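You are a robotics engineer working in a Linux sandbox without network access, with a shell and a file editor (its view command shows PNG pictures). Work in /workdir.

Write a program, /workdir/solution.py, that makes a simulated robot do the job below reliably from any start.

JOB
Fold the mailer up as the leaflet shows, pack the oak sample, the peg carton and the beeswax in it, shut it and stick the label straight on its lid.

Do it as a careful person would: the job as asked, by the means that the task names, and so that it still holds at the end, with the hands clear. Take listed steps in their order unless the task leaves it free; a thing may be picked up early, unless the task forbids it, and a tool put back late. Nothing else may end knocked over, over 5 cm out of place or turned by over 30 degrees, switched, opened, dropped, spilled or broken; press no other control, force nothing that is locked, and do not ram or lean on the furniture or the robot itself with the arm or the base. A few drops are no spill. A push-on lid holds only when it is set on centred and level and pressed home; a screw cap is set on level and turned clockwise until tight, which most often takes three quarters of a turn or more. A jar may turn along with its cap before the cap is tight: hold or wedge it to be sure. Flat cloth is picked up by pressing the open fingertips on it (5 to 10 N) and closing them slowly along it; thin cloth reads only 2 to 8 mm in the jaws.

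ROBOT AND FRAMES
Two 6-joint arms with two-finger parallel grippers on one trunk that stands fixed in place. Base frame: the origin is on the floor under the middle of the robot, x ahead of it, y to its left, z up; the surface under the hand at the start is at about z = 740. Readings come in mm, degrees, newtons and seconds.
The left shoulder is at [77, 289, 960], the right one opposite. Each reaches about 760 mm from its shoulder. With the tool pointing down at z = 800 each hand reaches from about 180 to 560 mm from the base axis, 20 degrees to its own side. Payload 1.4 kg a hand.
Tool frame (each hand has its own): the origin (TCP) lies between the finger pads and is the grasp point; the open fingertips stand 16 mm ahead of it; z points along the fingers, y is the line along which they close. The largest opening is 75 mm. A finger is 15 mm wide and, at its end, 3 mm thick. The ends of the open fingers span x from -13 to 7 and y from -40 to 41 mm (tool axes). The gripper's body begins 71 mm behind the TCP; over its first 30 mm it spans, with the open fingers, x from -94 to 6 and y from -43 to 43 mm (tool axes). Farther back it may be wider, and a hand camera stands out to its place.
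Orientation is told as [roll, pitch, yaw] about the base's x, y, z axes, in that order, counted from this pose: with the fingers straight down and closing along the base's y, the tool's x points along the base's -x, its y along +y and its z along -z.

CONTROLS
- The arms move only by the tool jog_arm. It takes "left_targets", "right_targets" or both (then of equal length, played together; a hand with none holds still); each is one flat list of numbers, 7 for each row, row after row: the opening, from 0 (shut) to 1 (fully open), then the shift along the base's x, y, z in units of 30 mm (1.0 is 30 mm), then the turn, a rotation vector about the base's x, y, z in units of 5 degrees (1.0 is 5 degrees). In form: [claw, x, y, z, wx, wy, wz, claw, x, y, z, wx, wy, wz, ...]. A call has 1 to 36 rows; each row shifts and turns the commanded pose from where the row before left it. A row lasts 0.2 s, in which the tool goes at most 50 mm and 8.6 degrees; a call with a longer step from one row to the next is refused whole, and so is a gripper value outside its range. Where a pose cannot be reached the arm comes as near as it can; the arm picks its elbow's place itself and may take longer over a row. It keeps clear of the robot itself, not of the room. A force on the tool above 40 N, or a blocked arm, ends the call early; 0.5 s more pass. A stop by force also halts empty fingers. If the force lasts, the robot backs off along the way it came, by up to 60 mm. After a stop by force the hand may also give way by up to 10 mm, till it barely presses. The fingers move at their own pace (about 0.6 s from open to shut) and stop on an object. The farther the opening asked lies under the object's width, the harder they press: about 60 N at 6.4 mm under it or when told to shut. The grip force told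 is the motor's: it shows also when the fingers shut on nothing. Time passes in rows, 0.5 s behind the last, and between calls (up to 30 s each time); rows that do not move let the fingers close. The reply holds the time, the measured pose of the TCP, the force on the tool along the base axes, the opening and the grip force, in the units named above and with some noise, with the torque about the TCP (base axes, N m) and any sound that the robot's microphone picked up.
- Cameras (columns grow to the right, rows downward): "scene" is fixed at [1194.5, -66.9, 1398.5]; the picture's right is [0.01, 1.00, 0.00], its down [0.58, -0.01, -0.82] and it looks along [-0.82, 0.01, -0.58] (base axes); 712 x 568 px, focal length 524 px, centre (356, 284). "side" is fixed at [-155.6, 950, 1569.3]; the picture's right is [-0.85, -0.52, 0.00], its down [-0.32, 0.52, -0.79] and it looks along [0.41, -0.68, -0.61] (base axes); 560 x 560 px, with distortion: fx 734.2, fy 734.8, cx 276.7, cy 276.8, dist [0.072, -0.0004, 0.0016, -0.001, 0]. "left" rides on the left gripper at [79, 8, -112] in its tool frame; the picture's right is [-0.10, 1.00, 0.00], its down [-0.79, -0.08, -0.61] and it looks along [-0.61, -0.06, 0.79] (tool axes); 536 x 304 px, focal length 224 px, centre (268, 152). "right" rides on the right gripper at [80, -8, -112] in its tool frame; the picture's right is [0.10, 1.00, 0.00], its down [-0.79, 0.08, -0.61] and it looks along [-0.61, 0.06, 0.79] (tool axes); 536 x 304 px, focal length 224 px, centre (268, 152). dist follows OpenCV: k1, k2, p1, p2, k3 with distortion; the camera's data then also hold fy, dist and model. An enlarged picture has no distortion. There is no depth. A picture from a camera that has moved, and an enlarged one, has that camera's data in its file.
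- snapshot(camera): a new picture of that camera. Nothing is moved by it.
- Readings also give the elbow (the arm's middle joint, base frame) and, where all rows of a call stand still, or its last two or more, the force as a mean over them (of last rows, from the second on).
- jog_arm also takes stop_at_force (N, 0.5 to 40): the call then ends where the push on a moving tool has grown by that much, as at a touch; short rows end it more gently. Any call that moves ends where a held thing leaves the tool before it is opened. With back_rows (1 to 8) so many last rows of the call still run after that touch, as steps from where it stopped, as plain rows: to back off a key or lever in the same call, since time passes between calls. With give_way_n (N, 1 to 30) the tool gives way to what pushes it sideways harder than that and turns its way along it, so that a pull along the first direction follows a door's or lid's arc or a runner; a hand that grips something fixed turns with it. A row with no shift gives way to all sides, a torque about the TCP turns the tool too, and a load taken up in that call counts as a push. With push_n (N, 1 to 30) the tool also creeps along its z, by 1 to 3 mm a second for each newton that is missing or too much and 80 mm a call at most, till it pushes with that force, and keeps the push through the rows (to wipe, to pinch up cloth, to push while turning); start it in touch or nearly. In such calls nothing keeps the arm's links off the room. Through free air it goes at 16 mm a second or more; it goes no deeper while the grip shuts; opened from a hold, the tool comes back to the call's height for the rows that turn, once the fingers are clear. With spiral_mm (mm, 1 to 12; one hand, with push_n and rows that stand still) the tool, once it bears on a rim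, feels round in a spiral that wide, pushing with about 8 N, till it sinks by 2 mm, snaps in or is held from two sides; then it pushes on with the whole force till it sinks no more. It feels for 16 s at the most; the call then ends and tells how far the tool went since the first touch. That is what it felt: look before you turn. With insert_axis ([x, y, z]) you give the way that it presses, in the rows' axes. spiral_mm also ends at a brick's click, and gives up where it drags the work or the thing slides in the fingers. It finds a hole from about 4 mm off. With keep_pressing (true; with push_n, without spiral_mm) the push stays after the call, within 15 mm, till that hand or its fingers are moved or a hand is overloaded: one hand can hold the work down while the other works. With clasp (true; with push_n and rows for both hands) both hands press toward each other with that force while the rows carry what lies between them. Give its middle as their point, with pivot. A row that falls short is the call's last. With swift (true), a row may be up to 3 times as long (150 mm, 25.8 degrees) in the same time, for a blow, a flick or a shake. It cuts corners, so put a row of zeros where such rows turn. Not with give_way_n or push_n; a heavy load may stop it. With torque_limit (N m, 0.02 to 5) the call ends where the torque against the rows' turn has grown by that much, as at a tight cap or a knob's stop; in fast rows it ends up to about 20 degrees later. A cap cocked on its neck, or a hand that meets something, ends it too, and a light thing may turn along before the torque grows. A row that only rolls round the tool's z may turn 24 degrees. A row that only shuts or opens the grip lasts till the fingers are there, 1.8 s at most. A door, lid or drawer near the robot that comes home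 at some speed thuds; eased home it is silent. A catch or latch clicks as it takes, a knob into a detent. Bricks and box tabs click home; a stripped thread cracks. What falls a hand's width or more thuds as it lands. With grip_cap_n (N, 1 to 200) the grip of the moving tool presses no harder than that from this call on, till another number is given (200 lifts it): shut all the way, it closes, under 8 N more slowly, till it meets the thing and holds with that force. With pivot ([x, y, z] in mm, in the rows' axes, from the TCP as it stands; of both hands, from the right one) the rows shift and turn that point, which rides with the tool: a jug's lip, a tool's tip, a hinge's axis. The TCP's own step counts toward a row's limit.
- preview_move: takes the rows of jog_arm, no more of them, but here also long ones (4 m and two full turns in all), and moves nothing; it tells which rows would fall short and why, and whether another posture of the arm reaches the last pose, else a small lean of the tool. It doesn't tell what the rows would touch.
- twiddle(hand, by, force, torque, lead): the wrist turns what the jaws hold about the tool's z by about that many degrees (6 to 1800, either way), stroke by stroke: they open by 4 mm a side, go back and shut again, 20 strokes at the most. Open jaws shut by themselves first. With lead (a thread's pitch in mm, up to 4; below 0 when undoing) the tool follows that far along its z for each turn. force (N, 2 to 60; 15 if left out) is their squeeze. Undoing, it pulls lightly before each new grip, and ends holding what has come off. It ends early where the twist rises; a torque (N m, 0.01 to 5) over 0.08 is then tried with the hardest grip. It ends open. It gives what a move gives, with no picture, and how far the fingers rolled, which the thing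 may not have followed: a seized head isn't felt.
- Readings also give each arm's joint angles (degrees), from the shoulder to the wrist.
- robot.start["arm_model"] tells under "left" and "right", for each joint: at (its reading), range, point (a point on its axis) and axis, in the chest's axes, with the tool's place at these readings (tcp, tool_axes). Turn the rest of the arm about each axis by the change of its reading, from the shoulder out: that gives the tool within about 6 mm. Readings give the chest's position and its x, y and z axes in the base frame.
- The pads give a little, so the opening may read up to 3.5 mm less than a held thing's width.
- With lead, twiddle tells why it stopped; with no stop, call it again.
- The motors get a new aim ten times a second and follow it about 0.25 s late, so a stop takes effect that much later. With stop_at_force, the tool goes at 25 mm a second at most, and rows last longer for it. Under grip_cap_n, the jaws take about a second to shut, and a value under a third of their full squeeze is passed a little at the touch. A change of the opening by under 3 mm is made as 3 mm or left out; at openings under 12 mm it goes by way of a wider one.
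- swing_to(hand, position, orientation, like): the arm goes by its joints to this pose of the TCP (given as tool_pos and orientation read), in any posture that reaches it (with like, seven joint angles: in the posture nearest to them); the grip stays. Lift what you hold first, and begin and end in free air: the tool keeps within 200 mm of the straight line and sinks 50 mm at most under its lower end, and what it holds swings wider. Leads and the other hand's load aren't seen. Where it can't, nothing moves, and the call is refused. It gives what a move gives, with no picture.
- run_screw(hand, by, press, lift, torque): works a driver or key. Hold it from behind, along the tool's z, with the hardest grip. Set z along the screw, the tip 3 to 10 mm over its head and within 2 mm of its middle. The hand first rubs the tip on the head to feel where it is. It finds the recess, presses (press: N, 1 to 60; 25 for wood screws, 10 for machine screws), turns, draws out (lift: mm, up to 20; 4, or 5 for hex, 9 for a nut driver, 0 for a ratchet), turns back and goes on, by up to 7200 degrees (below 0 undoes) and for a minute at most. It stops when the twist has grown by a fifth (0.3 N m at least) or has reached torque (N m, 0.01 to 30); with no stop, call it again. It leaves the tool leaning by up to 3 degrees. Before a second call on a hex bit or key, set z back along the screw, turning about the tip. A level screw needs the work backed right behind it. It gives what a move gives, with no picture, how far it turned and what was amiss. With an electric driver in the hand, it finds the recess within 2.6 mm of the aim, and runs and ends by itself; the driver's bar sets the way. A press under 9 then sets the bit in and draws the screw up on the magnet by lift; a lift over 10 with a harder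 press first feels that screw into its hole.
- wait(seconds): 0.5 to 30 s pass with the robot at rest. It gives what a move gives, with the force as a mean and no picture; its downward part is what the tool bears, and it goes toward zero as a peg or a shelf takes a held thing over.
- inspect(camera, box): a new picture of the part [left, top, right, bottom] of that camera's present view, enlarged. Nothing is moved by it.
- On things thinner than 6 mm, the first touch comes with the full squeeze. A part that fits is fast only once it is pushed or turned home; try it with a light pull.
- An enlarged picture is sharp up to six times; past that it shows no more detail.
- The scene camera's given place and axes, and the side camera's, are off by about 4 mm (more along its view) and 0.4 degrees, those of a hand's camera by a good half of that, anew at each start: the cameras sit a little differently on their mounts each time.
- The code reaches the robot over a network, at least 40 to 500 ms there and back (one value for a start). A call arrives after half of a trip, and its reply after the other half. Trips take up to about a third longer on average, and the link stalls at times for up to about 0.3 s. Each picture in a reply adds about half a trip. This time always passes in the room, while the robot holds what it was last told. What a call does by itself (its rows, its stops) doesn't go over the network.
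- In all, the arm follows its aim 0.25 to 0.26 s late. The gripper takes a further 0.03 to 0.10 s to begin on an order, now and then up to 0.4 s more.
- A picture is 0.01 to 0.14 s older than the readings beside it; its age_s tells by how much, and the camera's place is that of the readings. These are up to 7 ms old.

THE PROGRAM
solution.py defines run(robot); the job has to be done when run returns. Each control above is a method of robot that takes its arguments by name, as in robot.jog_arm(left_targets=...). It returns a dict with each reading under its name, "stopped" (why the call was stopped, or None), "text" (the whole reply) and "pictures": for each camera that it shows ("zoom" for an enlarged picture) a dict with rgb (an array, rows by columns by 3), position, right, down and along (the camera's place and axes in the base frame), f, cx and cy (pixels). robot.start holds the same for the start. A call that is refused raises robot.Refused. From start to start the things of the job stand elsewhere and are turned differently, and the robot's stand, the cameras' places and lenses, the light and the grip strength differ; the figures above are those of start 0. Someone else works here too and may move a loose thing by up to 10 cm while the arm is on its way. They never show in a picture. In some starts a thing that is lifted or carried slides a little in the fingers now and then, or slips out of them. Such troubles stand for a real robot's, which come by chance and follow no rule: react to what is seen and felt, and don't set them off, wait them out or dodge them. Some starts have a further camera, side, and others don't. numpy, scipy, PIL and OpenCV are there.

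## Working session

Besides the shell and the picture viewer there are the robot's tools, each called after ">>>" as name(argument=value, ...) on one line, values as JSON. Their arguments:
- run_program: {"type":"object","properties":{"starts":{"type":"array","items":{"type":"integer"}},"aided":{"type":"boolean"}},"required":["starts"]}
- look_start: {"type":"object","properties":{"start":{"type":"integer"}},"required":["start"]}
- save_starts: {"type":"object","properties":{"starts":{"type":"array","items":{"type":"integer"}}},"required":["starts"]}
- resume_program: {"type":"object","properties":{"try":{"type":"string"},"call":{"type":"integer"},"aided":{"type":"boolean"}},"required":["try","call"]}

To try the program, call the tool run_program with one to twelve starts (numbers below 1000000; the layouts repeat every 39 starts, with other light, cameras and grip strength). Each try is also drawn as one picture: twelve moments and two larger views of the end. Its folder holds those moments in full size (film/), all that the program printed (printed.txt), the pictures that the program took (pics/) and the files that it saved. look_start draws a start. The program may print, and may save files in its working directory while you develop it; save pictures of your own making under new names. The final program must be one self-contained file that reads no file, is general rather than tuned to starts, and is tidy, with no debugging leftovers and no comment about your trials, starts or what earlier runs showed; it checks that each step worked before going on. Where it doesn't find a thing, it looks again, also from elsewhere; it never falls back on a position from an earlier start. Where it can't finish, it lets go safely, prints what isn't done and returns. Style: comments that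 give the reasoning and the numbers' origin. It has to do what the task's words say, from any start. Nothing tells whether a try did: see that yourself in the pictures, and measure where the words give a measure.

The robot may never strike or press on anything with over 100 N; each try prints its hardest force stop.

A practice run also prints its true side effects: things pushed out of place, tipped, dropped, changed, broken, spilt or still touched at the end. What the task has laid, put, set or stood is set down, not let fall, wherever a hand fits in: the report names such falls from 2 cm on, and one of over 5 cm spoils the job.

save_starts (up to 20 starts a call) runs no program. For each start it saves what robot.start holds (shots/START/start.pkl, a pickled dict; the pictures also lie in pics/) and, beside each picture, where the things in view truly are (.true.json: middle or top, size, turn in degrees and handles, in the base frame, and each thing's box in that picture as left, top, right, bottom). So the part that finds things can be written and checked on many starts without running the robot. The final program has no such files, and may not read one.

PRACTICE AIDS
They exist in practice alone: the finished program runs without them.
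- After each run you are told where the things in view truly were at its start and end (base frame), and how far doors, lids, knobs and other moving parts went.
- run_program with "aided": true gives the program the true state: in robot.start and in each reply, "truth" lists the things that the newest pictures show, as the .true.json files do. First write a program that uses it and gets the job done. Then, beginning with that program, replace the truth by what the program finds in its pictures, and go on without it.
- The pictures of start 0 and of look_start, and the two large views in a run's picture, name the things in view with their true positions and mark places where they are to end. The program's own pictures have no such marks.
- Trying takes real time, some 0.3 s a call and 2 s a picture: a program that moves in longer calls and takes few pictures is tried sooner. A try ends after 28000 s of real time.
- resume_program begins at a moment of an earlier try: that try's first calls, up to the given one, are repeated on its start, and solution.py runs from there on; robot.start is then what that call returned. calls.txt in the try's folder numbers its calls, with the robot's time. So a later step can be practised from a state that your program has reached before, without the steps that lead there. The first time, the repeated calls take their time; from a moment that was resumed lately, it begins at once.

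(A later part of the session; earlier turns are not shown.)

```bash
cd /workdir && cat src/g_room.py src/h_carry.py src/i_push.py
```

```text
# ---------------------------------------------------------------- room for the arms

def strung(*corners):
    """Points about 12 mm apart along a line through the corners."""
    corners = np.array(corners, float)
    return np.vstack([np.linspace(a, b, int(np.linalg.norm(b - a) / 12) + 2)[:-1] for a, b in zip(corners, corners[1:])])


def box_edges(xs, ys, zs):
    return np.vstack([strung(*[(xs[i], ys[j], z) for i, j in ((0, 0), (0, 1), (1, 1), (1, 0), (0, 0))]) for z in zs])


def thinned(points, cell):
    return np.unique(np.round(points / cell), axis=0, return_index=True)[1]


# The hand's edges in tool axes, from the task's figures and the pictures; a finger's y counts from its pad.
FINGER = strung((7, 0, -62), (7, 0, 16), (7, 4, 16), (7, 8, -10), (7, 28, -62), (-60, 28, -62), (-98, 10, -62), (-98, 0, -45),
                (-56, 0, -27), (-33, 0, -10), (-8.5, 0, 16), (-8.5, 4, 16), (-15, 8, -10), (-60, 28, -62))
PALM = np.vstack([box_edges((-94, 6), (-43, 43), (-62, -101)), box_edges((64, 96), (-22, 22), (-98, -130)),
                  strung((6, 0, -105), (64, 0, -105))])
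# Balls that fill the wrist (2), its motor (4) and the forearm (7).
ARM_RADII = np.array([33] * 2 + [37] * 4 + [40] * 7)
# The robot's crossbar, with the 12 mm that it keeps the (open) hand off it.
CROSSBAR = np.eye(4), (-60, -430, 700), (162, 430, 853)


def hand_points(tools, widths):
    """Points on the hand for each of its poses, and how far behind the fingertips each is."""
    finger = FINGER + np.multiply.outer(np.broadcast_to(widths, len(tools)), Y / 2)[:, None]
    points = np.hstack([finger, finger * (1, -1, 1), np.broadcast_to(PALM, (len(tools), *PALM.shape))])
    return points @ tools[:, :3, :3].transpose(0, 2, 1) + tools[:, None, :3, 3], 16 - points[0, :, 2]


def postures(hand, tools):
    """Joint angles and the arm's balls for many poses at once. The lengths are those of robot.start["arm_model"]:
    shoulder, upper arm and forearm work in one upright plane, which also holds the wrist's middle."""
    def dot(a, b):
        return (a * b).sum(-1)

    def normal(a):
        return a / np.linalg.norm(a, axis=-1, keepdims=True)

    def angle(y, x):
        return np.degrees(np.arctan2(y, x))

    s, fingers = SIDE[hand], tools[:, :3, 2]
    shoulder, wrist = np.array([60, 300 * s, 960]), tools[:, :3, :3] @ (-44, 0, -166) + tools[:, :3, 3]
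    out = normal((wrist - shoulder) * (1, 1, 0))
    across = np.cross(Z, out)
    link = normal(fingers - dot(fingers, across)[:, None] * across)
    motor, knuckle = np.cross(across, link), wrist - 74 * link
    r, z = dot(knuckle - shoulder, out) - 20, knuckle[:, 2] - shoulder[2]
    stretch = (r ** 2 + z ** 2 - 264 ** 2 - 252 ** 2) / (2 * 264 * 252)
    bend = np.degrees(np.arccos(np.clip(stretch, -1, 1)))
    upper = angle(r, z) - angle(252 * sin(bend), 264 + 252 * cos(bend))
    q = np.c_[-s * angle(out[:, 1], out[:, 0]), upper, bend + 13.8 - 600 * np.maximum(stretch - 1, 0),
              (angle(dot(link, out), link[:, 2]) - upper - bend + 166.2) % 360 - 180,
              np.degrees(np.arccos(-s * dot(fingers, across))),
              -s * angle(dot(np.cross(motor, tools[:, :3, 0]), fingers), dot(motor, tools[:, :3, 0]))]
    elbow = shoulder + out * (20 + 264 * sin(upper))[:, None] + Z * 264 * cos(upper)[:, None]
    balls = [wrist + 35 * fingers, wrist] + [wrist + motor * d for d in (-68, -35, 35, 68)]
    return q, np.stack(balls + [knuckle + (elbow - knuckle) * share for share in np.linspace(0, 1, 7)], 1)


def outside(points, frame, low, high):
    """How far points are from a box; below 0 within it."""
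    local = apply(inverse(frame), points)
    beyond = np.maximum(low - local, local - high)
    return np.linalg.norm(np.maximum(beyond, 0), axis=-1) + np.minimum(beyond.max(-1), 0)


def arms_apart(left, right):
    """The least distance between the arms, each given as poses and widths."""
    parts = []
    for hand, (tools, widths) in zip(HANDS, (left, right)):
        points = hand_points(tools, widths)[0][:, ::4]
        parts.append(np.hstack([points, postures(hand, tools)[1]]))
    radii = np.r_[np.full(points.shape[1], 5), ARM_RADII]
    return np.array([(cdist(*pair) - radii[:, None] - radii).min() for pair in zip(*parts)])


class Plan:
    """Signed distances on the table's grid from an area; above 0 outside of it."""

    def __init__(self, area):
        inner, outer = (cv2.distanceTransform(np.uint8(part), cv2.DIST_L2, 5) for part in (area, ~area))
        self.distance = CELL * np.clip(outer - inner, -999, 999)

    def __call__(self, places):
        cells = (places - TABLE_GRID[0, 0]) / CELL + 0.5 + 0.5j
        return self.distance[tuple(np.clip(part, 0, n - 1).astype(int) for part, n in zip((cells.real, cells.imag), TABLE_GRID.shape))]


class Room:
    """What the arms and the card have to keep clear of."""

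    def __init__(self, views, floor):
        self.wood = mosaic(views, looks_like_table, TABLE_GRID, TABLE + 1, 0)[0]
        self.blank = Plan(owner_at(apply(inverse(floor), solid(TABLE_GRID, TABLE))) > 0)(TABLE_GRID) < 14
        # The table stands square to the robot. Some views take the floor for wood, but far fewer than the table.
        def stretch(shares, middle):
            runs = np.cumsum(np.convolve(shares, np.ones(3) / 3, "same") < 0.55)
            return np.nonzero(runs == runs[middle])[0][[0, -1]]

        right, left = stretch(np.percentile(np.maximum(self.wood, self.blank)[50:125], 65, 0), 180)
        near = stretch([np.percentile(np.r_[row[~covered], 1], 65) for row, covered in
                        zip(self.wood[:, right:left], self.blank[:, right:left])], 80)[0]
        table = np.zeros(TABLE_GRID.shape, bool)
        table[near + 1:, right + 1:left + 1] = True
        self.off_table = Plan(table)
        self.goods, self.label = the_goods(), the_label()

    def map_the_rest(self):
        """What else stands on the table counts as tall. A place is bare if a quarter of the views sees wood there,
        for the others may look at something before it."""
        rest = (self.off_table(TABLE_GRID) < -20) & (self.wood < 0.25) & ~self.blank
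        for frame, low, high in self.feeder() + self.boxes(self.goods):
            rest &= outside(solid(TABLE_GRID, TABLE + 1), frame, low, high) > 28
        self.off_rest = Plan(cv2.morphologyEx(np.uint8(rest), cv2.MORPH_OPEN, np.ones((13, 13))) > 0)

    def free_for(self, thing):
        """Where on the table's grid a thing may be: on the table, and not where another one is, unless it was put on that."""
        free = self.off_table(TABLE_GRID) < -10
        for other in self.goods + [self.label]:
            if other is not thing and other.place is not None and (thing.place is None or abs(thing.place - other.place) > 45):
                free &= other.beyond(TABLE_GRID, other.place, other.yaw) > 15
        return free

    def feeder(self):
        """The feeder's block and the end of the label that stands out, as measured from the label's middle."""
        return [(self.label.frame(), (-60, -27, -125), (60, 91, 0)), (self.label.frame(), (-38, -50, -4), (38, 0, 0))]

    def boxes(self, goods):
        return [(good.frame(), good.size * (-0.5, -0.5, -3), good.size * (0.5, 0.5, 1)) for good in goods]

    def clearance(self, points, boxes):
        # The leaflet leans away from the robot by 28 degrees and is 270 mm high.
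        height = points[..., 2] - TABLE
        rest = np.maximum(0.9 * self.off_rest(flat(points) - 0.5 * height) - 4, height - 275)
        return np.min([rest] + [outside(points, *box) for box in boxes], 0)


def arm_margins(world, room, hand, tools):
    """For each pose, how well the joints stay in range and the arm keeps clear; 1 is enough, 0 is at the limit."""
    q, balls = postures(hand, tools)
    low, high = (world.chains[hand].limits + world.x[world.at[hand, "joints"], None]).T
    return np.array([np.minimum(q - low, high - q).min(1) / 8 + 0.2,
                     (room.clearance(balls, room.feeder()) - ARM_RADII).min(1) / 15,
                     (outside(balls, *CROSSBAR) - ARM_RADII).min(1) / 25 + 0.5])


# ---------------------------------------------------------------- looking round

# x, y, z, the camera's bearing and the lean, for the left hand; the right one mirrors them.
LOOKOUTS = ((310, 400, 920, 180, (-3, 0)), (380, 480, 900, 105, (0, 0)), (440, 270, 900, 160, (-12, 0)),
            (300, 170, 920, 180, (-3, 0)), (420, 200, 890, 55, (0, 0)))
MORE_LOOKOUTS = ((330, 300, 910, 130, (0, 0)), (400, 400, 900, 180, (-10, 0)), (330, 480, 900, 150, (0, 0)))
# A thing scores 0.5 to 0.9 where it is.
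FOUND = 0.42


def turn_label_to_feeder(label, views):
    """The label's outline is the same both ways round; the dark feeder shows beyond its far end."""
    beyond = grid(72j, 45, 12, 6) * heading(label.yaw)
    ends = [mosaic(views, lambda light, *_: light, label.place + s * beyond, TABLE + label.base, 0)[0].mean() for s in (1, -1)]
    label.yaw = (label.yaw + 180 * np.argmin(ends) + 180) % 360 - 180


class Finder(Worker):
    def stand_by(self, *hands):
        """Takes hands up and out to their own sides."""
        for hand in hands:
            aside = self.overhead(hand, 330, 330, 880, 120, (0, 15))
            if np.abs(between(self.arms[hand].aim.tool, aside.tool)).max() > 1:
                self.travel(hand, aside, 105)

    def overhead(self, hand, x, y, z, camera, lean):
        return aim((x, y * SIDE[hand], z), camera * SIDE[hand], (lean[0], lean[1] * SIDE[hand]), OPEN)

    def look_from(self, spot, hands=HANDS):
        self.go(**{hand: [self.overhead(hand, *spot)] for hand in hands})
        return [self.view(hand) for hand in hands]

    def toned(self, views):
        for view in views:
            self.world.place(view)
            view.tones = np.float16(tones(view))
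        return views

    def find_blank(self, views):
        world = self.world
        share, *lie = seek_blank(views)
        world.reset(world.at["mailer"], lie, (25, 25, 8))
        for cameras in (self.fixed, ["left"], ["right"]):
            world.fit([view for view in views if view.name in cameras], WIDE_REACHES)
        return share

    def explore(self):
        """Finds the blank, learns on it how the arms and cameras err, and then maps the table."""
        world, views = self.world, [self.view(name, picture) for name, picture in self.robot.start["pictures"].items()]
        share = self.find_blank(views); self.say('blank', share)
        for spot in LOOKOUTS:
            new = self.look_from(spot) + [self.view(name) for name in self.fixed if spot is LOOKOUTS[0]]
            views += new
            if share < 0.2:
                share = self.find_blank(new)
            else:
                world.fit(new, WIDE_REACHES[2:])
        self.require(share >= 0.2, "the blank was not found")
        x, y = np.clip(world.floor()[:2, 3], (330, -70), (430, 50))
        for u, v, z, camera, lean in ((130, -30, 110, 130, (-12, 25)), (130, 20, 110, 90, (0, 5)), (120, 0, 100, 90, (-5, 22))):
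            self.go(**{hand: [self.overhead(hand, x + v, u + y * SIDE[hand], TABLE + z, camera, lean)] for hand in HANDS})
            views += [self.view(hand) for hand in HANDS]
            world.fit(views[-2:], WIDE_REACHES[3:])
        room = self.room = Room(self.toned(views), world.floor())
        for thing in room.goods[::-1] + [room.label]:
            if not self.spot(thing, views):
                self.search_for(thing)
        turn_label_to_feeder(room.label, views)
        room.map_the_rest()

    def spot(self, thing, views, near=None):
        """Notes where the views show a thing, within `near` mm of its last place or anywhere; tells whether they do."""
        allowed = self.room.free_for(thing) & (near is None or np.abs(TABLE_GRID - thing.place) < near)
        score, place, yaw = thing.seek(views, allowed); self.seen(thing, score, place, yaw)
        if score > FOUND:
            thing.place, thing.yaw = place, thing.yaw + (yaw - thing.yaw + 90) % 180 - 90
        return score > FOUND

    def search_for(self, thing):
        self.stand_by(*HANDS)
        views = self.toned([self.view(name) for name in self.fixed])
        for spots in (MORE_LOOKOUTS, LOOKOUTS[:4]):
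            for spot in spots:
                views += self.toned(self.look_from(spot))
            if self.spot(thing, views):
                return
        raise Hindered(f"the {thing.name} was not found")


# ---------------------------------------------------------------- carrying the goods

# The lean toward the camera lifts the fingers' wide blades over the box's wall; the grip may be off the middle.
GRIP_SHAPES = np.array([(lean, along) for lean in (10, 18, 26, 34) for along in (-14, 0, 14)])
GRIPS = [touch((along, 0, 4), -Z, 0, (lean, 0), OPEN) for lean, along in GRIP_SHAPES]
# Enough for 60 g at a friction of 0.3 with a wide margin, and too little to dent a carton.
LIGHT_GRIP = 12


def shortfall(margins):
    return np.maximum(1 - margins, 0) ** 2


class Carrier(Finder):
    """The goods stand on the left, so the left hand carries them."""

    def hand_margins(self, hand, tools, boxes, width=OPEN):
        points = hand_points(tools, width)[0]
        return np.min([*arm_margins(self.world, self.room, hand, tools), self.room.clearance(points, boxes).min(1) / 6,
                       outside(hand_points(tools, OPEN)[0], *CROSSBAR).min(1) / 16], 0)

    def card_boxes(self):
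        """The panels that stand up, made thick toward their outer faces."""
        return [(frame, (*PANELS[name][3].min(0)[:2], -20), (*PANELS[name][3].max(0)[:2], 9 if "outer" in name else CARD))
                for name, frame in self.world.frames().items()
                if name.split()[-1] in ("front", "back", "lid", "tuck", "wing", "outer", "ear") and frame[2, 2] < 0.9]

    def obstacles(self, good):
        room = self.room
        return room.feeder() + self.card_boxes() + room.boxes([other for other in room.goods if other is not good])

    def grip_costs(self, good, frames, width, above):
        """For each frame and grip, how short of room the arm is down there and at the pose `above` it."""
        tools = [(np.array(frames)[:, None] @ np.array([lift(grip).tool for grip in GRIPS])).reshape(-1, 4, 4)
                 for lift in (lambda grip: grip, above)]
        margins = np.minimum(*(self.hand_margins("left", part, self.obstacles(good), width) for part in tools))
        return shortfall(margins).reshape(len(frames), -1)

    def plan_carry(self, good, frame, targets, prices):
        """The cost of the best way to take a good from a frame to one of the targets (frames whose x points to the
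        hand's camera); the grip, in the good's frame; and the frame that the good ends in."""
        turns = np.array([spin(Z, turn) for turn in range(0, 360, 20 if good.corner else 180)])
        take = self.grip_costs(good, frame @ turns, OPEN, lambda grip: grip.drawn_back(100))
        put = self.grip_costs(good, targets, good.size[1] + 7, lambda grip: grip.moved(shift(z=80))) + np.reshape(prices, (-1, 1))
        lean, along = GRIP_SHAPES.T
        costs = take.min(0) + put.min(0) + 0.002 * np.abs(lean - 16) + np.abs(along) * (9 if good.corner else 0.004)
        k = costs.argmin()
        turn = turns[take[:, k].argmin()]
        return costs[k] - np.min(prices), GRIPS[k].moved(turn), targets[put[:, k].argmin()] @ inverse(turn)

    def look_for(self, good):
        """Tells whether the left hand sees the good where it was; if it doesn't see it at all, both search for it."""
        place, yaw = good.place, good.yaw
        if not self.spot(good, self.toned([self.view("left")]), 170):
            self.search_for(good)
            return False
        return abs(good.place - place) < 20 and abs(good.yaw - yaw) < 15

    def come_over(self, good, targets, prices):
        """Takes the open hand to just above the good, looking again on the way. Returns the plan that still holds."""
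        for _ in range(6):
            cost, grip, target = self.plan_carry(good, good.frame(), targets, prices)
            if cost > 0.7:
                self.push_free(good, targets[:12], prices[:12])
                continue
            self.travel("left", grip.drawn_back(100).moved(good.frame()), 100)
            if self.look_for(good):
                self.go(left=[grip.drawn_back(50).moved(good.frame())])
                if self.look_for(good):
                    return grip, target
        raise Hindered(f"the {good.name} cannot be reached")

    def push_free(self, good, targets, prices):
        """Pushes a good that is too far, too near or too hemmed in for a grip by 80 mm, with the shut fingertips."""
        boxes, choices = self.obstacles(good), []
        for way in heading(np.arange(0, 360, 30)):
            line, track = good.place - way * np.arange(80), good.place + way * np.linspace(20, 90, 5)
            behind = line[good.beyond(line, good.place, good.yaw) < 18][-1]
            hooks = [touch(solid(behind, TABLE + 3), -Z, camera, solid(lean * way, 0))
                     for lean in (0, 18, 36) for camera in range(0, 360, 30)]
            costs = shortfall(np.min([self.hand_margins("left", np.array([pose_of(hook).tool for hook in hooks]), boxes, 0)
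                                      for pose_of in (lambda hook: hook, lambda hook: hook.drawn_back(45),
                                                      lambda hook: hook.moved(shift(*solid(98 * way, 0))))], 0))
            costs += np.repeat((0, 0.05, 0.15), 12)
            room = min(self.room.clearance(solid(track, TABLE + 8), boxes).min(), -self.room.off_table(track).max() - 30)
            then = self.plan_carry(good, shift(*solid(80 * way, 0)) @ good.frame(), targets, prices)[0]
            choices.append((costs.min() + shortfall(room / 60) + np.sqrt(then) / 3, way, hooks[costs.argmin()], costs.min()))
        _, way, hook, cost = min(choices, key=lambda choice: choice[0])
        self.require(cost < 1, f"no finger fits behind the {good.name}")
        end = hook.moved(shift(*solid(98 * way, 0)))
        self.travel("left", hook.drawn_back(45), 100)
        self.go(left=[hook], within=3, speed=80)
        self.push(60, 1, left=[end.but(force=solid(1.5 * way, 0))]); self.show("pushed free", "left")
        self.go(left=[end.moved(shift(*solid(-12 * way, 12))), end.moved(shift(*solid(-12 * way, 60)))])
        good.place += 80 * way

    def carry(self, good, targets, prices, height, by=NOTHING):
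        """Takes a good to the best of the targets and sets it down. On the way its bottom is so high, and it comes
        straight in from the offset `by`."""
        arm = self.arms["left"]
        self.stand_by("right")
        grip, target = self.come_over(good, targets, prices)
        around, down = grip.moved(good.frame()), grip.but(0).moved(target)
        self.go(left=[around], within=2, speed=90)
        self.push(rest=7, grip_cap_n=LIGHT_GRIP, left=[around.but(0)]); self.show("gripped", "left")
        self.require(-5 < arm.width - good.size[1] < 3, f"the {good.name} is not in the jaws")
        self.carrying = good
        over = down.moved(shift(z=TABLE + height - target[2, 3]))
        self.go(left=self.route("left", over.moved(shift(*by)), height) + [over], speed=130, within=2)
        self.require(arm.width > good.size[1] - 6, f"the {good.name} has slipped from the jaws")
        self.push(70, left=[down.moved(shift(z=6))])
        self.push(25, 1, left=[down.but(force=-2.5 * Z)]); self.show("set", "left")
        self.carrying = None
        good.place, good.yaw, good.base = flat(target[:3, 3]), bearing(flat(target[:3, 0])), target[2, 3] - TABLE
        free = down.but(good.size[1] + 7)
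        self.push(left=[down])
        self.push(rest=4, grip_cap_n=200, left=[free])
        self.go(left=[over.but(free.width).moved(shift(z=15))], speed=110)

    def depots(self, good, busy):
        """Places on the table for a good that is in the way, and what speaks against each."""
        room = self.room
        places, yaws = (part.ravel() for part in np.meshgrid(grid(400 + 330j, 200, 280, 20), (90, 135, 180)))
        corners = places + heading(yaws) * np.array([[1], [-1]]) * (good.size[0] - good.size[1]) / 2
        others = [other.beyond(corners, other.place, other.yaw) for other in room.goods if other is not good]
        wood = Plan(cv2.blur(np.maximum(room.wood, room.blank), (5, 5)) < 0.6)
        # These are distances from the good's middle line; half of its width is 26 mm.
        prices = (shortfall((busy(corners).min(0) - 26) / 30) + shortfall((np.min(others, (0, 1)) - 26) / 35)
                  + shortfall((-room.off_table(corners).max(0) - 26) / 60) + shortfall((room.off_rest(corners).min(0) - 26) / 50)
                  + 0.2 * shortfall(np.maximum(wood(corners).min(0), 0) / 26) + np.abs(places - good.place) / 2000)
        best = np.argsort(prices + shortfall((480 - np.abs(places - flat(self.arms["left"].chain.points[0]))) / 20))[:60]
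        return [shift(place.real, place.imag, TABLE) @ spin(Z, yaw) for place, yaw in zip(places[best], yaws[best])], prices[best]


# ---------------------------------------------------------------- sliding the mailer to where it can be worked on
# A lie is the mailer's x, y and yaw.

# Both open fingertips on the floor, a wall or a side flap, with any bearing and some lean.
SLIDE_HOLDS = [touch((0, 0, CARD), -Z, 0, (lean, 0), OPEN).moved(shift(u, v) @ spin(Z, camera))
               for u, v in ((0, 0), (40, 0), (-40, 0), (0, 85), (0, -85)) for camera in range(0, 360, 30) for lean in (0, 16, -12)]
# A degree moves the blank's corners by about 4 mm.
LIE_SCALE = np.array([1, 1, 4])


def lying(lie):
    return shift(lie[0], lie[1], TABLE) @ spin(Z, lie[2])


class Slider(Carrier):
    def lie(self):
        return self.world.x[self.world.at["mailer"]]

    def short_of(self, goal):
        change = goal - self.lie()
        return np.r_[change[:2], (change[2] + 180) % 360 - 180]

    def way_to(self, goal, goods):
        """Lies from the present one to the goal, by way of the one that keeps the card clearest of all else."""
        now, change = self.lie(), self.short_of(goal)
        outline = card_points(panel_frames(shift(z=TABLE), self.world.angles()))[EDGE_CUT][::6]
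        middles = change / 2 + np.stack(np.meshgrid(np.linspace(-90, 90, 7), np.linspace(-150, 150, 11),
                                                    np.linspace(-0.5, 0.5, 5) * change[2]), -1).reshape(-1, 3)
        shares = np.linspace(0, 1, 8)[:, None, None]
        lies = now + np.concatenate([middles * shares, middles + (change - middles) * shares[1:]])
        costs = np.linalg.norm(np.diff(lies, axis=0) * LIE_SCALE, axis=2).sum(0) / 300
        for row in lies:
            points = solid(flat(row)[:, None] + heading(row[:, 2:]) * flat(outline), outline[:, 2])
            room = np.minimum(self.room.clearance(points, self.room.feeder() + self.room.boxes(goods)), points[..., 0] - 100)
            costs += shortfall(room.min(1) / 22)
        return lies[:, costs.argmin()]

    def slide(self, goal):
        """Drags the flat mailer toward a lie, as far as one hold reaches; fingertips grip card better than the table does."""
        lies, flat_parts = self.way_to(goal, self.room.goods), [k + 1 for k, frame in enumerate(self.world.frames().values()) if frame[2, 2] > 0.998]
        holds = [hold for hold in SLIDE_HOLDS if np.isin(owner_at(apply(hold.tool, fingertip(OPEN))), flat_parts).all()]
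        tools = np.array([lying(lie) for lie in lies])[:, None] @ np.array([hold.tool for hold in holds])
        choices = []
        for hand in HANDS:
            margins = np.array([self.hand_margins(hand, row, self.room.feeder()) for row in tools])
            for height in (0, 45, 100):
                margins[0] = np.minimum(margins[0], self.hand_margins(hand, shift(z=height) @ tools[0], self.card_boxes() + self.room.feeder()))
            margins = np.minimum.accumulate(np.minimum(margins, 2))
            worth = np.minimum(margins, 0.8).clip(0).sum(0) + 0.3 * margins[-1].clip(0) - np.abs([flat(hold.tool[:3, 3]) - 30j for hold in holds]) / 500
            choices.append((worth.max(), hand, holds[worth.argmax()], np.sum(margins[:, worth.argmax()] > 0.3)))
        _, hand, hold, count = max(choices, key=lambda choice: choice[0])
        self.require(count > 1, "the mailer is out of reach")
        path = [hold.moved(lying(lie)) for lie in lies[:count]]
        self.stand_by(OTHER[hand])
        self.travel(hand, path[0].moved(shift(z=7)), 105, within=3)
        self.push(50, 1, **{hand: [path[0].but(force=-8 * Z)]}); self.show("presses", hand)
        # The table's friction is about half of the 8 N.
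        self.insist(hand, [one.but(force=4 * unit(one.tool[:3, 3] - before.tool[:3, 3] + 1e-6 * X) - 8 * Z)
                           for before, one in zip(path, path[1:])], speed=70); self.show(f"slid {count} {lies[count - 1]}", hand)
        self.arms[hand].restart()
        self.world.reset(self.world.at["mailer"], lies[count - 1], (3, 3, 1))
        self.push(60, **{hand: [self.arms[hand].aim.moved(shift(z=8))]})
        self.go(**{hand: [path[-1].moved(shift(z=110))]})
        self.survey((), 60, (hand, "scene"))

    def drag(self, goal):
        """Takes the box to a lie by a rolled side wall."""
        handle, change = aim((89.7, -19, 45), -90, (0, -8)), lying(goal) @ inverse(self.world.floor())

        def room_for(hand):
            tool = self.placed(hand, [handle])[0].tool
            return self.hand_margins(hand, np.array([tool, change @ tool]), self.room.feeder(), 34).min()

        hand = max((hand for hand in HANDS if self.angle(f"{hand} inner") > 80), key=room_for)
        self.stand_by(OTHER[hand])
        self.pinch(hand, handle, 25, 12)
        self.insist(hand, [self.arms[hand].aim.moved(change).but(force=-2 * Z)], speed=60); self.show("dragged", hand)
        self.world.reset(self.world.at["mailer"], goal, (3, 3, 1.5))
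        self.unpinch(hand)
        self.park(*HANDS)
        self.survey((), 20)
```

```bash
cd /workdir && cat src/j_fold.py src/k_shut.py
```

```text
# ---------------------------------------------------------------- folding

TOWARD = {"back": 1, "front": -1}


# A point on the cut edge of each panel that has to come up off the table.
EDGES = {"back ear": (144, 88), "front ear": (144, -88), "outer": (235.3, 0)}


# A step is done when its crease is past `least` degrees; after a mishap, the creases may be anywhere in `ranges`.
Step = namedtuple("Step", "what action crease least ranges")


def roll_ranges(hand):
    """A side flap is still straight, or it has been rolled and has sprung back more or less."""
    states = [(angle, 0, 0) for angle in range(0, 61, 5)] + [(angle,) * 3 for angle in range(30, 91, 5)]
    return {(f"{hand} outer", f"{hand} top", f"{hand} inner"): np.array(states)}


class Folder(Slider):
    def pad(self, hand, crease, angle, overlap, along=0.0, across=0.0):
        """The outer finger's pad on the cut edge of an ear or side flap; from 35 degrees on it slips down behind it."""
        frame = self.panel(hand, "right " + crease, {"right " + crease: angle})
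        lean = np.interp(angle, (10, 60), (18 if crease == "outer" else 8, 27))
        overlap = np.interp(angle, (35, 70), (overlap, 10))
        return hooked(frame, EDGES[crease], -X, -90, (lean, 0), (0, -16, 16.3), overlap, along, across, 32)

    def take_edge(self, hand, ear):
        """Brings the pad to bear on the edge, as low as the table lets it. Returns how far it reaches under the edge."""
        rest = self.angle(f"{hand} {ear}")
        overlap = np.clip(apply(self.panel(hand, "right " + ear), (*EDGES[ear], 0))[2], 0, 10)
        on = self.pad(hand, ear, rest, overlap)
        clear, down = on.moved(shift(overlap / 2 - 0.5)).but(40), -3 * Z * (overlap < 10)
        self.move(hand, clear.moved(shift(z=5)), speed=80, within=1)
        self.press(hand, clear.but(force=down), speed=30, rest=1)
        self.press(hand, on.but(force=down / 3 - 3.5 * X), speed=30, rest=1); self.show("edge", hand)
        return rest, overlap

    def fold_ear(self, hand, ear):
        """Folds an ear flat on its wall, from where it springs back upright. The pad's friction lifts a flat edge only
        till it pops over, at some 20 degrees; but the crease then keeps it a few mm up, and the pad gets a better hold."""
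        name = f"{hand} {ear}"
        self.hold(OTHER[hand], *(((70, 37), 0, (30, -2)) if ear == "back ear" else ((76, -39), 0, (33, 2))))
        over = self.pad(hand, ear, 0, 0).but(40).moved(shift(4, 0, 25))
        self.move(hand, over.moved(shift(z=85)))
        for _ in range(10):
            self.move(hand, over)
            self.survey({name: (0, 100)}, 1, [hand])
            rest, overlap = self.take_edge(hand, ear)
            top = 174 if overlap > 2.8 else 24
            path = [self.pad(hand, ear, a, overlap, np.interp(a, (30, 75), (3.5, 0)), 1.2) for a in steps(rest, top, 10)[1:]]
            self.press(hand, *path[:2], speed=50)
            self.press(hand, *path[2:], *[self.pad(hand, ear, top, 10, 0, 4)] * (top > 90), speed=70, rest=1); self.show("top", hand)
            if top < 90:
                self.move(hand, path[-1].but(40, NOTHING).moved(shift(14, 0, 5)))
                self.world.expect(name, rest + 3, 4)
                continue
            back = [self.pad(hand, ear, a, 10) for a in steps(top, 82, 25)]
            self.press(hand, *back, back[-1].moved(shift(15)), speed=170)
            self.move(hand, over.moved(shift(25, 0, 60)))
            self.world.expect(name, 93, 4)
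            self.survey({name: (0, 100)}, 1, [hand])
            if self.angle(name) > 80:
                self.park(hand)
                return self.let_go(OTHER[hand])
        raise Hindered(f"the {name} did not come up")

    def crease_flap(self, hand):
        """A side flap is too stiff for the pad's friction. The other hand lifts the blank by the ear next to it, so
        that the pad gets well under the flap's edge, and sets it down again."""
        other, ear = OTHER[hand], self.angle(f"{hand} front ear")

        def holding(angle, height=0.0, force=0.0):
            jaws = aim(apply(hinge("left front ear", angle), (-133, -100, CARD / 2)), -90, (angle - 90, 0), 0, -force * Z, (0, 0, 10))
            # The blank tips about its far corner, the line from the wing to the tuck flap, 377 mm from the ear.
            return jaws.moved(spin(unit((-71, 84, 0)), np.degrees(height / 377), (141, 214, 0)))

        self.stand_by(hand)
        self.pinch(other, holding(104).moved(shift(0.8 * (ear - 104))), 200)
        self.press(other, holding(112), holding(112, 40, -1), speed=80, rest=1); self.show("lifted", other)
        on = self.pad(hand, "outer", 17, 13).moved(shift(5))
        self.move(hand, on.but(44).moved(shift(6, 0, 50)), on.but(44).moved(shift(6)), within=2)
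        self.press(hand, on.but(force=-3 * X), speed=40, rest=1); self.show("edge", hand)
        self.play({other: self.placed(other, [holding(112), holding(112, 0, 8)]),
                   hand: self.placed(hand, [self.pad(hand, "outer", 22, 13, 3, 1.2)])}, 50, 1); self.show("down", hand, other)
        self.press(hand, *[self.pad(hand, "outer", a, 13, np.interp(a, (30, 75), (3, 0)), 1.2) for a in steps(22, 60, 10)[1:]], speed=70, rest=1)
        self.show("top", hand, other)
        back = [self.pad(hand, "outer", a, 13) for a in steps(60, 20)]
        self.press(hand, *back, back[-1].but(44).moved(shift(8)), speed=120)
        self.stand_by(hand)
        self.press(other, holding(102, 0, 4), speed=100)
        self.unpinch(other)
        self.park(hand)
        self.world.expect(f"{hand} outer", 24, 4)
        self.survey({f"{hand} outer": (0, 40), f"{hand} front ear": (80, 105)}, 8)

    def pinching(self, wall, angle, lean, width=0.0, press=0.0, turn=0.0):
        """The jaws round the corner of an ear; they push toward the wall's crease (`press`) and round it (`turn`)."""
        s = TOWARD[wall]
        point = apply(hinge(wall, angle), (88.5, s * 106, 44.5))
        radius = unit((point - (0, s * 59, CARD / 2)) * (0, 1, 1))
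        return aim(point, -90, (0, lean), width, turn * np.cross(s * X, radius) - press * radius, (0, 0, 10))

    def raise_front(self, hand):
        """Sets the front wall upright by its ear. The lid leaves no room to turn the hand with it, so the ear turns
        between jaws that barely press."""
        rest = self.angle("front")

        def pinching(angle):
            turn = np.interp(angle, (rest - 10, 10 + 1.8 * rest), (0, 5.5))
            return self.pinching("front", angle, np.interp(angle, (rest, 91), (-24, -12)), 0, 0, turn)

        self.pinch(hand, pinching(rest), 4)
        self.press(hand, *[pinching(a) for a in steps(rest, 95, 10)], speed=60); self.show("front", hand)
        self.press(hand, pinching(95).moved(shift(z=-6)).but(force=-12 * Z), rest=1); self.show("up", hand)
        self.world.expect("front", 90, 3)

    def stroke(self, hand, wall, last, lean):
        """Turns a wall on to `last` degrees by a firm grip on its ear, taken with the given lean, and keeps hold of it.
        The hand turns with the wall and presses down beside the crease, so that the blank needs no other hold."""
        first, s = self.angle(wall), TOWARD[wall]

        def turned(angle, force, torque=300.0):
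            tool = self.pinching(wall, first, lean).moved(hinge(wall, angle - first)).tool
            return Aim(tool, 0, -force * Z, apply(inverse(tool), (88.5, s * (59 - torque / force), 0)))

        self.pinch(hand, self.pinching(wall, first, lean), 200)
        if self.arms[OTHER[hand]].aim.width == 0:
            self.press(hand, turned(first, 4, 150), speed=60)
            self.unpinch(OTHER[hand])
        self.press(hand, *[turned(a, np.interp(a, (30, 90), (4, 10))) for a in steps(first, last, 8)[1:]], speed=50, rest=1)
        self.show(f"{wall} {last}", hand)
        self.world.expect(wall, last - 1, 2)
        self.survey({wall: (last - 15, last + 5)}, 8)

    def crease_front(self):
        if self.angle("front") < 20:
            self.stroke("right", "front", 33, -5)
        self.stroke("left", "front", 70, -16)
        self.stroke("right", "front", 94, -20)
        self.unpinch("right")
        self.world.expect("front", 45, 4)
        self.survey({"front": (20, 70)}, 6)

    def bend_lid_back(self, hand):
        def pushing(angle, force):
            frame = self.panel(hand, "lid", {"lid": angle})
            return touch(apply(frame, (68, 215, CARD)), -frame[:3, 2], -34, (16, -26), 0, -force * frame[:3, 2])

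        near = pushing(0, 0).moved(shift(y=-20))
        self.move(hand, near.moved(shift(60, -30, 20)), near)
        self.press(hand, *[pushing(a, 2) for a in steps(0, -66)], speed=80, rest=1); self.show("bent", hand, OTHER[hand])
        self.press(hand, *[pushing(a, 0) for a in steps(-66, -15)], near, near.moved(shift(60, -30, 0)), speed=170)
        self.park(hand)
        self.world.expect("lid", -32, 4)
        self.survey({"lid": (-50, 5), "back": (50, 70)}, 6)

    def astride(self, tilt, force=0.0, height=66.7):
        """The open fingers on the top edges of both ears, or with a tilt on the back one alone."""
        level = aim((88.5, 0, height), 0, (20, 0), 65, at=(-0.7, 0, 16.3))
        tilted = level.moved(spin(-X, tilt, (0, 35, height)))
        return Aim(tilted.tool, 65, -force * Z, (-0.7, -35 if tilt else -3, 16.3))

    def close_walls(self, hand):
        other = OTHER[hand]
        down = self.astride(9)
        self.move(other, down.moved(shift(20, -10, 50)), down.moved(shift(z=8)), within=1.5)
        self.press(other, down, self.astride(9, 16), speed=40, rest=1); self.show("landed", other)
        self.unpinch(hand); self.show("alone", other)
        self.survey({"back": (60, 95), "lid": (-60, 0)}, 4)
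        self.raise_front(hand)
        self.press(other, self.astride(0, 22), speed=30, rest=1); self.show("both", other)
        self.unpinch(hand); self.show("alone", other)
        self.survey({"back": (60, 95), "front": (40, 95), "lid": (-60, 0)}, 4)

    def rolled(self, hand, outer, top, inner):
        return self.panel(hand, "right inner", {"right outer": outer, "right top": top, "right inner": inner})

    def curl(self, hand):
        """Takes a side flap up and over the ears with the back of the inner finger, which ends inside the box."""
        def pushing(outer, top, inner, force):
            frame = self.rolled(hand, outer, top, inner)
            lean = blend(outer + top + inner - 90, (0, 66, 90, 180), (24, 20, 20, 0), (-6, -18, -18, -8))
            point = apply(frame, (np.interp(inner, (0, 90), (221, 211)), -19, 0))
            width = OPEN if top < 90 else (np.interp(inner, (60, 90), (101, 96)) - point[0]) / cos(lean[0])
            return touch(point, frame[:3, 2], -90, lean, width, force * frame[:3, 2], 1)

        def lifting(outer, force):
            width = np.interp(outer, (45, 90), (10, OPEN))
            return hooked(self.rolled(hand, outer, 0, 0), (235.3, -12), -X, -90, (24, -6), (0, width / 2 + 4.5, 16.3), 14,
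                          force * np.interp(outer, (40, 75), (1.5, 0)), force, width)

        rest = np.array([self.angle(f"{hand} {crease}") for crease in ("outer", "top", "inner")])
        if rest[1:].sum() < 40:
            near = lifting(rest[0], 0).moved(shift(8))
            self.move(hand, near.moved(shift(10, 0, 40)), near, within=2)
            self.press(hand, *[lifting(a, np.interp(a, (rest[0], 85), (0.5, 1.3))) for a in steps(rest[0], 90)], speed=70); self.show("upright", hand)
            self.press(hand, *[pushing(90, a, 0, 2.5) for a in steps(15, 90)], speed=70); self.show("level", hand)
            self.press(hand, *[pushing(90, 90, a, 3) for a in steps(0, 45, 10)[1:]], speed=50); self.show("45", hand)
        else:
            near = pushing(*rest, 0).moved(shift(8, 0, 8))
            self.move(hand, near.moved(shift(15, 0, 25)), near, within=2)
            self.press(hand, *[pushing(*angles, 3) for angles in np.linspace(rest, (90, 90, 45), 8)], speed=50); self.show("again 45", hand)
        self.press(hand, *[pushing(90, 90, a, np.interp(a, (45, 80), (3, 0))) for a in steps(45, 72, 10)[1:]], speed=50); self.show("72", hand)

    def squeeze_side(self, hand):
        """Shuts the jaws on the outer and inner wall, and then draws the inner one down till its tabs are in their slots."""
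        # The tabs scrape on the floor. Rolling the squeezing hand outward draws the inner wall up by the 2 mm they need.
        for lean, grip in ((0, 18), (13, 25), (13, 200), (0, 200), (18, 200), (0, 200)):
            self.press(hand, aim((88.5, -19, 31), -90, (lean, -8), 0, -3 * Z), rest=5, grip_cap_n=grip); self.show(f"pinched {lean}", hand)
            if self.arms[hand].width < 11:
                self.press(hand, aim((88.5, -19, 31), -90, (0, -8), 0, -3 * Z), rest=3, grip_cap_n=8)
                self.press(hand, aim((88.5, -19, 26), -90, (-5, -8), 0, -18 * Z), speed=25, rest=2); self.show("drawn down", hand)
                break
        loose = aim((89.7, -19, 29), -90, (0, -8), 32)
        self.press(hand, loose.but(0))
        self.press(hand, loose, rest=3, grip_cap_n=200); self.show("opened", hand)
        self.move(hand, loose.moved(shift(0, -15, 85)))

    def roll_side(self, hand):
        """Each of the two tabs clicks as it takes. Till then only friction holds the roll, and it may spring open."""
        (creases,) = roll_ranges(hand)
        for _ in range(4):
            self.clicks = 0
            if self.angle(creases[0]) < 80:
                self.curl(hand)
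            else:
                self.move(hand, *[aim((89.7, -19, z), -90, (0, -8), 32) for z in (110, 31)], within=2)
            self.squeeze_side(hand)
            for crease in creases:
                self.world.expect(crease, 90, 0.5)
            self.survey(() if self.clicks else roll_ranges(hand), 3, [hand])
            if self.angle(creases[0]) > 80:
                down = aim((87, 0, 72), -90, (0, -8), 0)
                self.move(hand, down.moved(shift(z=25)), down.moved(shift(z=7)), within=1.5)
                self.press(hand, down.but(force=-13 * Z), speed=30, rest=2); self.show("home", hand)
                self.press(hand, down, speed=100)
                if self.clicks:
                    for crease in creases:
                        self.world.expect(crease, 90, 0.5)
                    return self.park(hand)
                self.move(hand, down.moved(shift(10, -20, 50)).but(OPEN))
                self.survey(roll_ranges(hand), 3, [hand])
        raise Hindered(f"the {hand} tabs did not click home")

    def hold_side(self, hand):
        """The wall's top is right over the floor's edge; only a push toward the middle keeps the box from tipping."""
        on = self.astride(0, 0, 73)
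        self.move(hand, on.moved(shift(z=35)), on.moved(shift(z=7)), within=2)
        self.press(hand, on, on.but(force=(-6, 0, -22)), speed=60); self.show("holds", hand)

    def raise_walls(self):
        """Raises the back and front walls, and locks them with the right side's roll."""
        if self.angle("back") < 20:
            self.stroke("right", "back", 32, -6)
        self.stroke("left", "back", 63, -6)
        if self.angle("lid") > -22:
            self.bend_lid_back("right")
        self.stroke("right", "back", 94, -6)
        self.close_walls("right")
        self.roll_side("right")
        self.let_go("left")
        self.survey()

    def roll_left(self):
        self.hold_side("right")
        self.roll_side("left")
        self.let_go("right")
        self.survey()

    def ear_steps(self):
        return [Step(f"fold the {hand} {ear}", partial(self.fold_ear, hand, ear), f"{hand} {ear}", 80, {f"{hand} {ear}": (0, 100)})
                for hand in ("right", "left") for ear in ("back ear", "front ear")]

    def box_steps(self):
        return [*(Step(f"crease the {hand} flap", partial(self.crease_flap, hand), f"{hand} outer", 14, {f"{hand} outer": (0, 40)})
                  for hand in ("right", "left")),
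                Step("crease the front wall", self.crease_front, "front", 38, {"front": (0, 70)}),
                Step("raise the walls and roll the right side", self.raise_walls, "right inner", 80,
                     {"back": (0, 95), "front": (20, 95), "lid": (-50, 5), **roll_ranges("right")}),
                Step("roll the left side", self.roll_left, "left inner", 80, roll_ranges("left"))]


# ---------------------------------------------------------------- shutting

WING_CREASE, LID_CREASE, TUCK_CREASE = 81.7, 128.0, 243.0
BESIDE = aim((215, 0, 200), 0, (40, -14), OPEN)


def in_plane(frame, point, slant, width, at=(0, 0, 10)):
    """The jaws round a panel, coming from its right side and by `slant` degrees from its far end."""
    return aim(NOTHING, 0, (90 - slant, 0), width, at=at).moved(frame @ shift(*point) @ spin(X, -90))


class Shutter(Folder):
    def steady(self, hand):
        """Presses the box on the table by the front end of a side wall, leaning out of the lid's way."""
        if self.holds(hand):
            return
        if self.holds(OTHER[hand]):
            self.let_go(OTHER[hand])
        self.park(*HANDS)
        self.survey()
        on = aim((93, -18, 73), -127, (23, -25))
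        self.move(hand, on.moved(shift(15, 0, 45)), on.moved(shift(z=7)), within=1.5)
        self.press(hand, on, on.but(force=(-5, 0, -20)), speed=50); self.show("steady", hand)

    def look_at_lid(self, hand, ranges):
        self.move(hand, BESIDE)
        self.survey(ranges, 3, (hand, "scene"))

    def raise_lid(self, hand, last=18):
        def pulling(angle, force):
            frame = self.panel(hand, "tuck", {"lid": angle})
            return aim(apply(frame, (10, 305, 0)), -105, (14, -39), 0, force * frame[:3, 2], (7, 0, -2))

        self.steady(OTHER[hand])
        rest = self.angle("lid")
        near = pulling(rest, 0).moved(shift(y=10, z=6))
        self.move(hand, near.moved(shift(120)), near)
        self.press(hand, *[pulling(a, 1.2) for a in steps(rest, last, 10)], speed=70, rest=1); self.show("raised", hand)
        self.press(hand, *[pulling(a, 0) for a in steps(last, -12)], pulling(-12, 0).moved(shift(120)), speed=120)
        self.world.expect("lid", 2, 5)
        self.look_at_lid(hand, {"lid": (-35, 30)})

    def fold_wing(self, hand):
        name = hand + " wing"

        def pinching(angle, lid, width=0):
            frame = self.panel(hand, "right wing", {"lid": lid, "right wing": angle})
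            return in_plane(frame, (WING_CREASE + 42, LID_CREASE + 68, CARD / 2), 42, width)

        self.steady(OTHER[hand])
        lid = self.angle("lid")
        around = pinching(self.angle(name), lid, 40)
        self.move(hand, around.drawn_back(60), around, within=2)
        self.press(hand, around.but(0), rest=5, grip_cap_n=200); self.show("pinched", hand)
        self.require(0.8 < self.arms[hand].width < 6, "the card is not in the jaws")
        low = min(lid, 0)
        self.press(hand, *[pinching(a, low) for a in steps(0, 105, 10)], speed=80, rest=1); self.show("twisted", hand)
        self.press(hand, *[pinching(a, low) for a in steps(105, 53, 10)], speed=120)
        self.press(hand, pinching(53, low, 36), rest=2)
        self.move(hand, pinching(53, low, 36).drawn_back(55), pinching(15, low, 36).drawn_back(75))
        self.world.expect(name, 53, 5)
        self.look_at_lid(hand, {"lid": (-35, 30), name: (0, 80)})

        def squeezing(angle, force):
            # The front fingertip goes round the crease at 42 mm; the rear finger backs the lid.
            front, rear = CARD / 2 + 42 * sin(angle) - CARD / 2 * cos(angle), np.interp(angle, (90, 130), (-6, 0))
            frame = self.panel(hand, "lid", {"lid": np.interp(angle, (60, 90), (lid, min(lid, 0)))})
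            jaws = in_plane(frame, (WING_CREASE + 42 * cos(angle) + 5, LID_CREASE + 68, CARD / 2 + (front + rear) / 2), 30,
                            front - rear + 3 * (angle < 175) - 4 * (angle >= 175), (0, 0, 16))
            return jaws.but(force=(-force * sin(angle), 0, -force / 2))

        lid, rest = self.angle("lid"), self.angle(name)
        near = squeezing(max(rest, 50), 0).moved(shift(12))
        self.move(hand, near.drawn_back(60), near, within=2)
        self.press(hand, *[squeezing(a, np.interp(a, (50, 110), (0.5, 3))) for a in steps(max(rest, 50), 120, 10)], speed=50); self.show("120", hand)
        self.press(hand, *[squeezing(a, 3) for a in steps(120, 170, 10)[1:]], speed=40); self.show("170", hand)
        self.press(hand, squeezing(180, 0).but(0), rest=4); self.show("flat", hand)
        self.press(hand, *[squeezing(a, 0) for a in steps(160, 75, 15)], speed=70); self.show("let", hand)
        self.move(hand, squeezing(75, 0).drawn_back(60))
        self.world.expect(name, 93, 5)
        self.look_at_lid(hand, {"lid": (-35, 30), name: (30, 110)})

    def crease_tuck(self, hand):
        def pinching(lid, tuck, width=0):
            frame = self.panel(hand, "tuck", {"lid": lid, "tuck": tuck})
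            return in_plane(frame, (38, TUCK_CREASE + 44, CARD / 2), 68, width)

        self.steady(OTHER[hand])
        # Up there the wrist must lean toward the robot by 15 degrees; the closing jaws bend the flap by what is lacking.
        lacking = max(15 - self.angle("lid"), 0)
        lid, first = self.angle("lid") - 0.38 * lacking, 1.38 * lacking
        around = pinching(lid, first, 44)
        self.move(hand, around.drawn_back(40).moved(shift(70)), around.drawn_back(40), around, within=2)
        self.press(hand, around.but(0), rest=5, grip_cap_n=200); self.show("pinched", hand)
        self.require(0.8 < self.arms[hand].width < 6, "the card is not in the jaws")
        self.press(hand, *[pinching(np.interp(a, (first, 116), (lid, -44)), a) for a in steps(first, 116, 8)], speed=70, rest=1); self.show("creased", hand)
        self.press(hand, *[pinching(np.interp(a, (58, 116), (-15, -44)), a) for a in steps(116, 58, 10)], speed=100); self.show("back", hand)
        self.press(hand, pinching(-15, 58, 36), rest=2)
        self.move(hand, pinching(-15, 58, 36).drawn_back(45), pinching(-15, 58, 36).drawn_back(45).moved(shift(90)))
        self.world.expect("lid", -15, 5)
        self.world.expect("tuck", 58, 5)
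        self.look_at_lid(hand, {"lid": (-40, 20), "tuck": (20, 80)})

    def shut(self, hand):
        self.steady(OTHER[hand])
        lid, rest = self.angle("lid"), self.angle("tuck")

        def force(lid, tuck):
            """What the front fingertip must put on the flap to turn both creases (some 150 and 190 N mm)."""
            across = np.clip(3.5 * (tuck - rest), 0, 190) / 38
            along = (150 - across * (115 * cos(tuck) + 38)) / (115 * sin(tuck))
            return self.panel(hand, "tuck", {"lid": lid, "tuck": tuck})[:3, :3] @ (0, along, across)

        def pushing(lid, tuck, lean, width):
            frame = self.panel(hand, "tuck", {"lid": lid, "tuck": tuck})
            return against("tuck", frame, (20, TUCK_CREASE + 38), 0, (22, -lean), width, 1).but(force=force(lid, tuck))

        def astride(lid, tuck):
            """The fingertips on both sides of the ridge: their distance sets the flap's angle."""
            frames = [self.panel(hand, name, {"lid": lid, "tuck": tuck}) for name in ("tuck", "lid")]
            front, rear = apply(frames[0], (25, TUCK_CREASE + 38, 1)), apply(frames[1], (25, TUCK_CREASE - 30, -2))
            span = rear - front
            return aim((front + rear) / 2, 0, (22, -np.degrees(np.arctan2(span[2], span[1]))), np.linalg.norm(span),
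                       force(lid, tuck), (7, 0, 16.3))

        def pressing(lid, lean, force, width=OPEN):
            frame = self.panel(hand, "lid", {"lid": lid})
            return aim(apply(frame, (25, TUCK_CREASE - 30, 1)), 0, (22, -lean), width, force * frame[:3, 2], (7, -width / 2, 16.3))

        near = pushing(lid, rest - 14, 22, OPEN).but(force=NOTHING)
        self.move(hand, near.moved(shift(100, 0, 45)), near.moved(shift(z=35)), near, within=2)
        knots, lids = (min(rest + 5, 79), 80, 97), np.maximum(lid, (-90, 20, 42))
        path = [pushing(np.interp(a, knots, lids), a, *blend(a, knots, (22, 18, 12), (75, 75, 50))) for a in steps(knots[0], 97, 3)]
        lacking = self.insist(hand, self.placed(hand, path)); self.show("lid 42", hand)
        # The flap's end clears the front wall if it is folded by 108 degrees when the lid is at 57.
        for path in ([astride(max(np.interp(a, (100, 118), (43, 47)), lid), a) for a in steps(100, 118, 4)],
                     [astride(a, 118) for a in steps(max(47, lid), 56, 4)], [astride(a, 117) for a in steps(56, 66, 4)]):
            lacking = self.insist(hand, self.placed(hand, path), lacking); self.show("folded", hand)
        self.press(hand, pressing(66, 45, 3, 40), pressing(67, 25, 3, 60), pressing(68, 6, 3), speed=60, rest=1); self.show("opened", hand)
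        self.press(hand, *[pressing(a, 6, np.interp(a, (66, 90), (3, 7))) for a in steps(70, 91, 6)], speed=40, rest=1); self.show("down", hand)
        self.press(hand, pressing(91, 6, 14), speed=40, rest=1); self.show("home", hand)
        self.press(hand, pressing(90, 6, 0), pressing(90, 6, 0).moved(shift(z=30)), speed=60, rest=1); self.show("off", hand)
        self.world.expect("lid", 88, 2)
        self.world.expect("tuck", 90, 2)
        self.look_at_lid(hand, {"lid": (40, 92)})
        self.let_go(OTHER[hand])

    def lid_steps(self):
        lid = {"lid": (-45, 40)}
        return [Step("raise the lid", partial(self.raise_lid, "right"), "lid", -14, lid),
                *(Step(f"fold the {hand} wing", partial(self.fold_wing, hand), f"{hand} wing", 80, {**lid, f"{hand} wing": (0, 110)})
                  for hand in ("right", "left")),
                Step("crease the tuck flap", partial(self.crease_tuck, "left"), "tuck", 45, {**lid, "tuck": (0, 80)}),
                Step("shut the lid", partial(self.shut, "left"), "lid", 85, {"lid": (-30, 92), "tuck": (30, 125)})]
```

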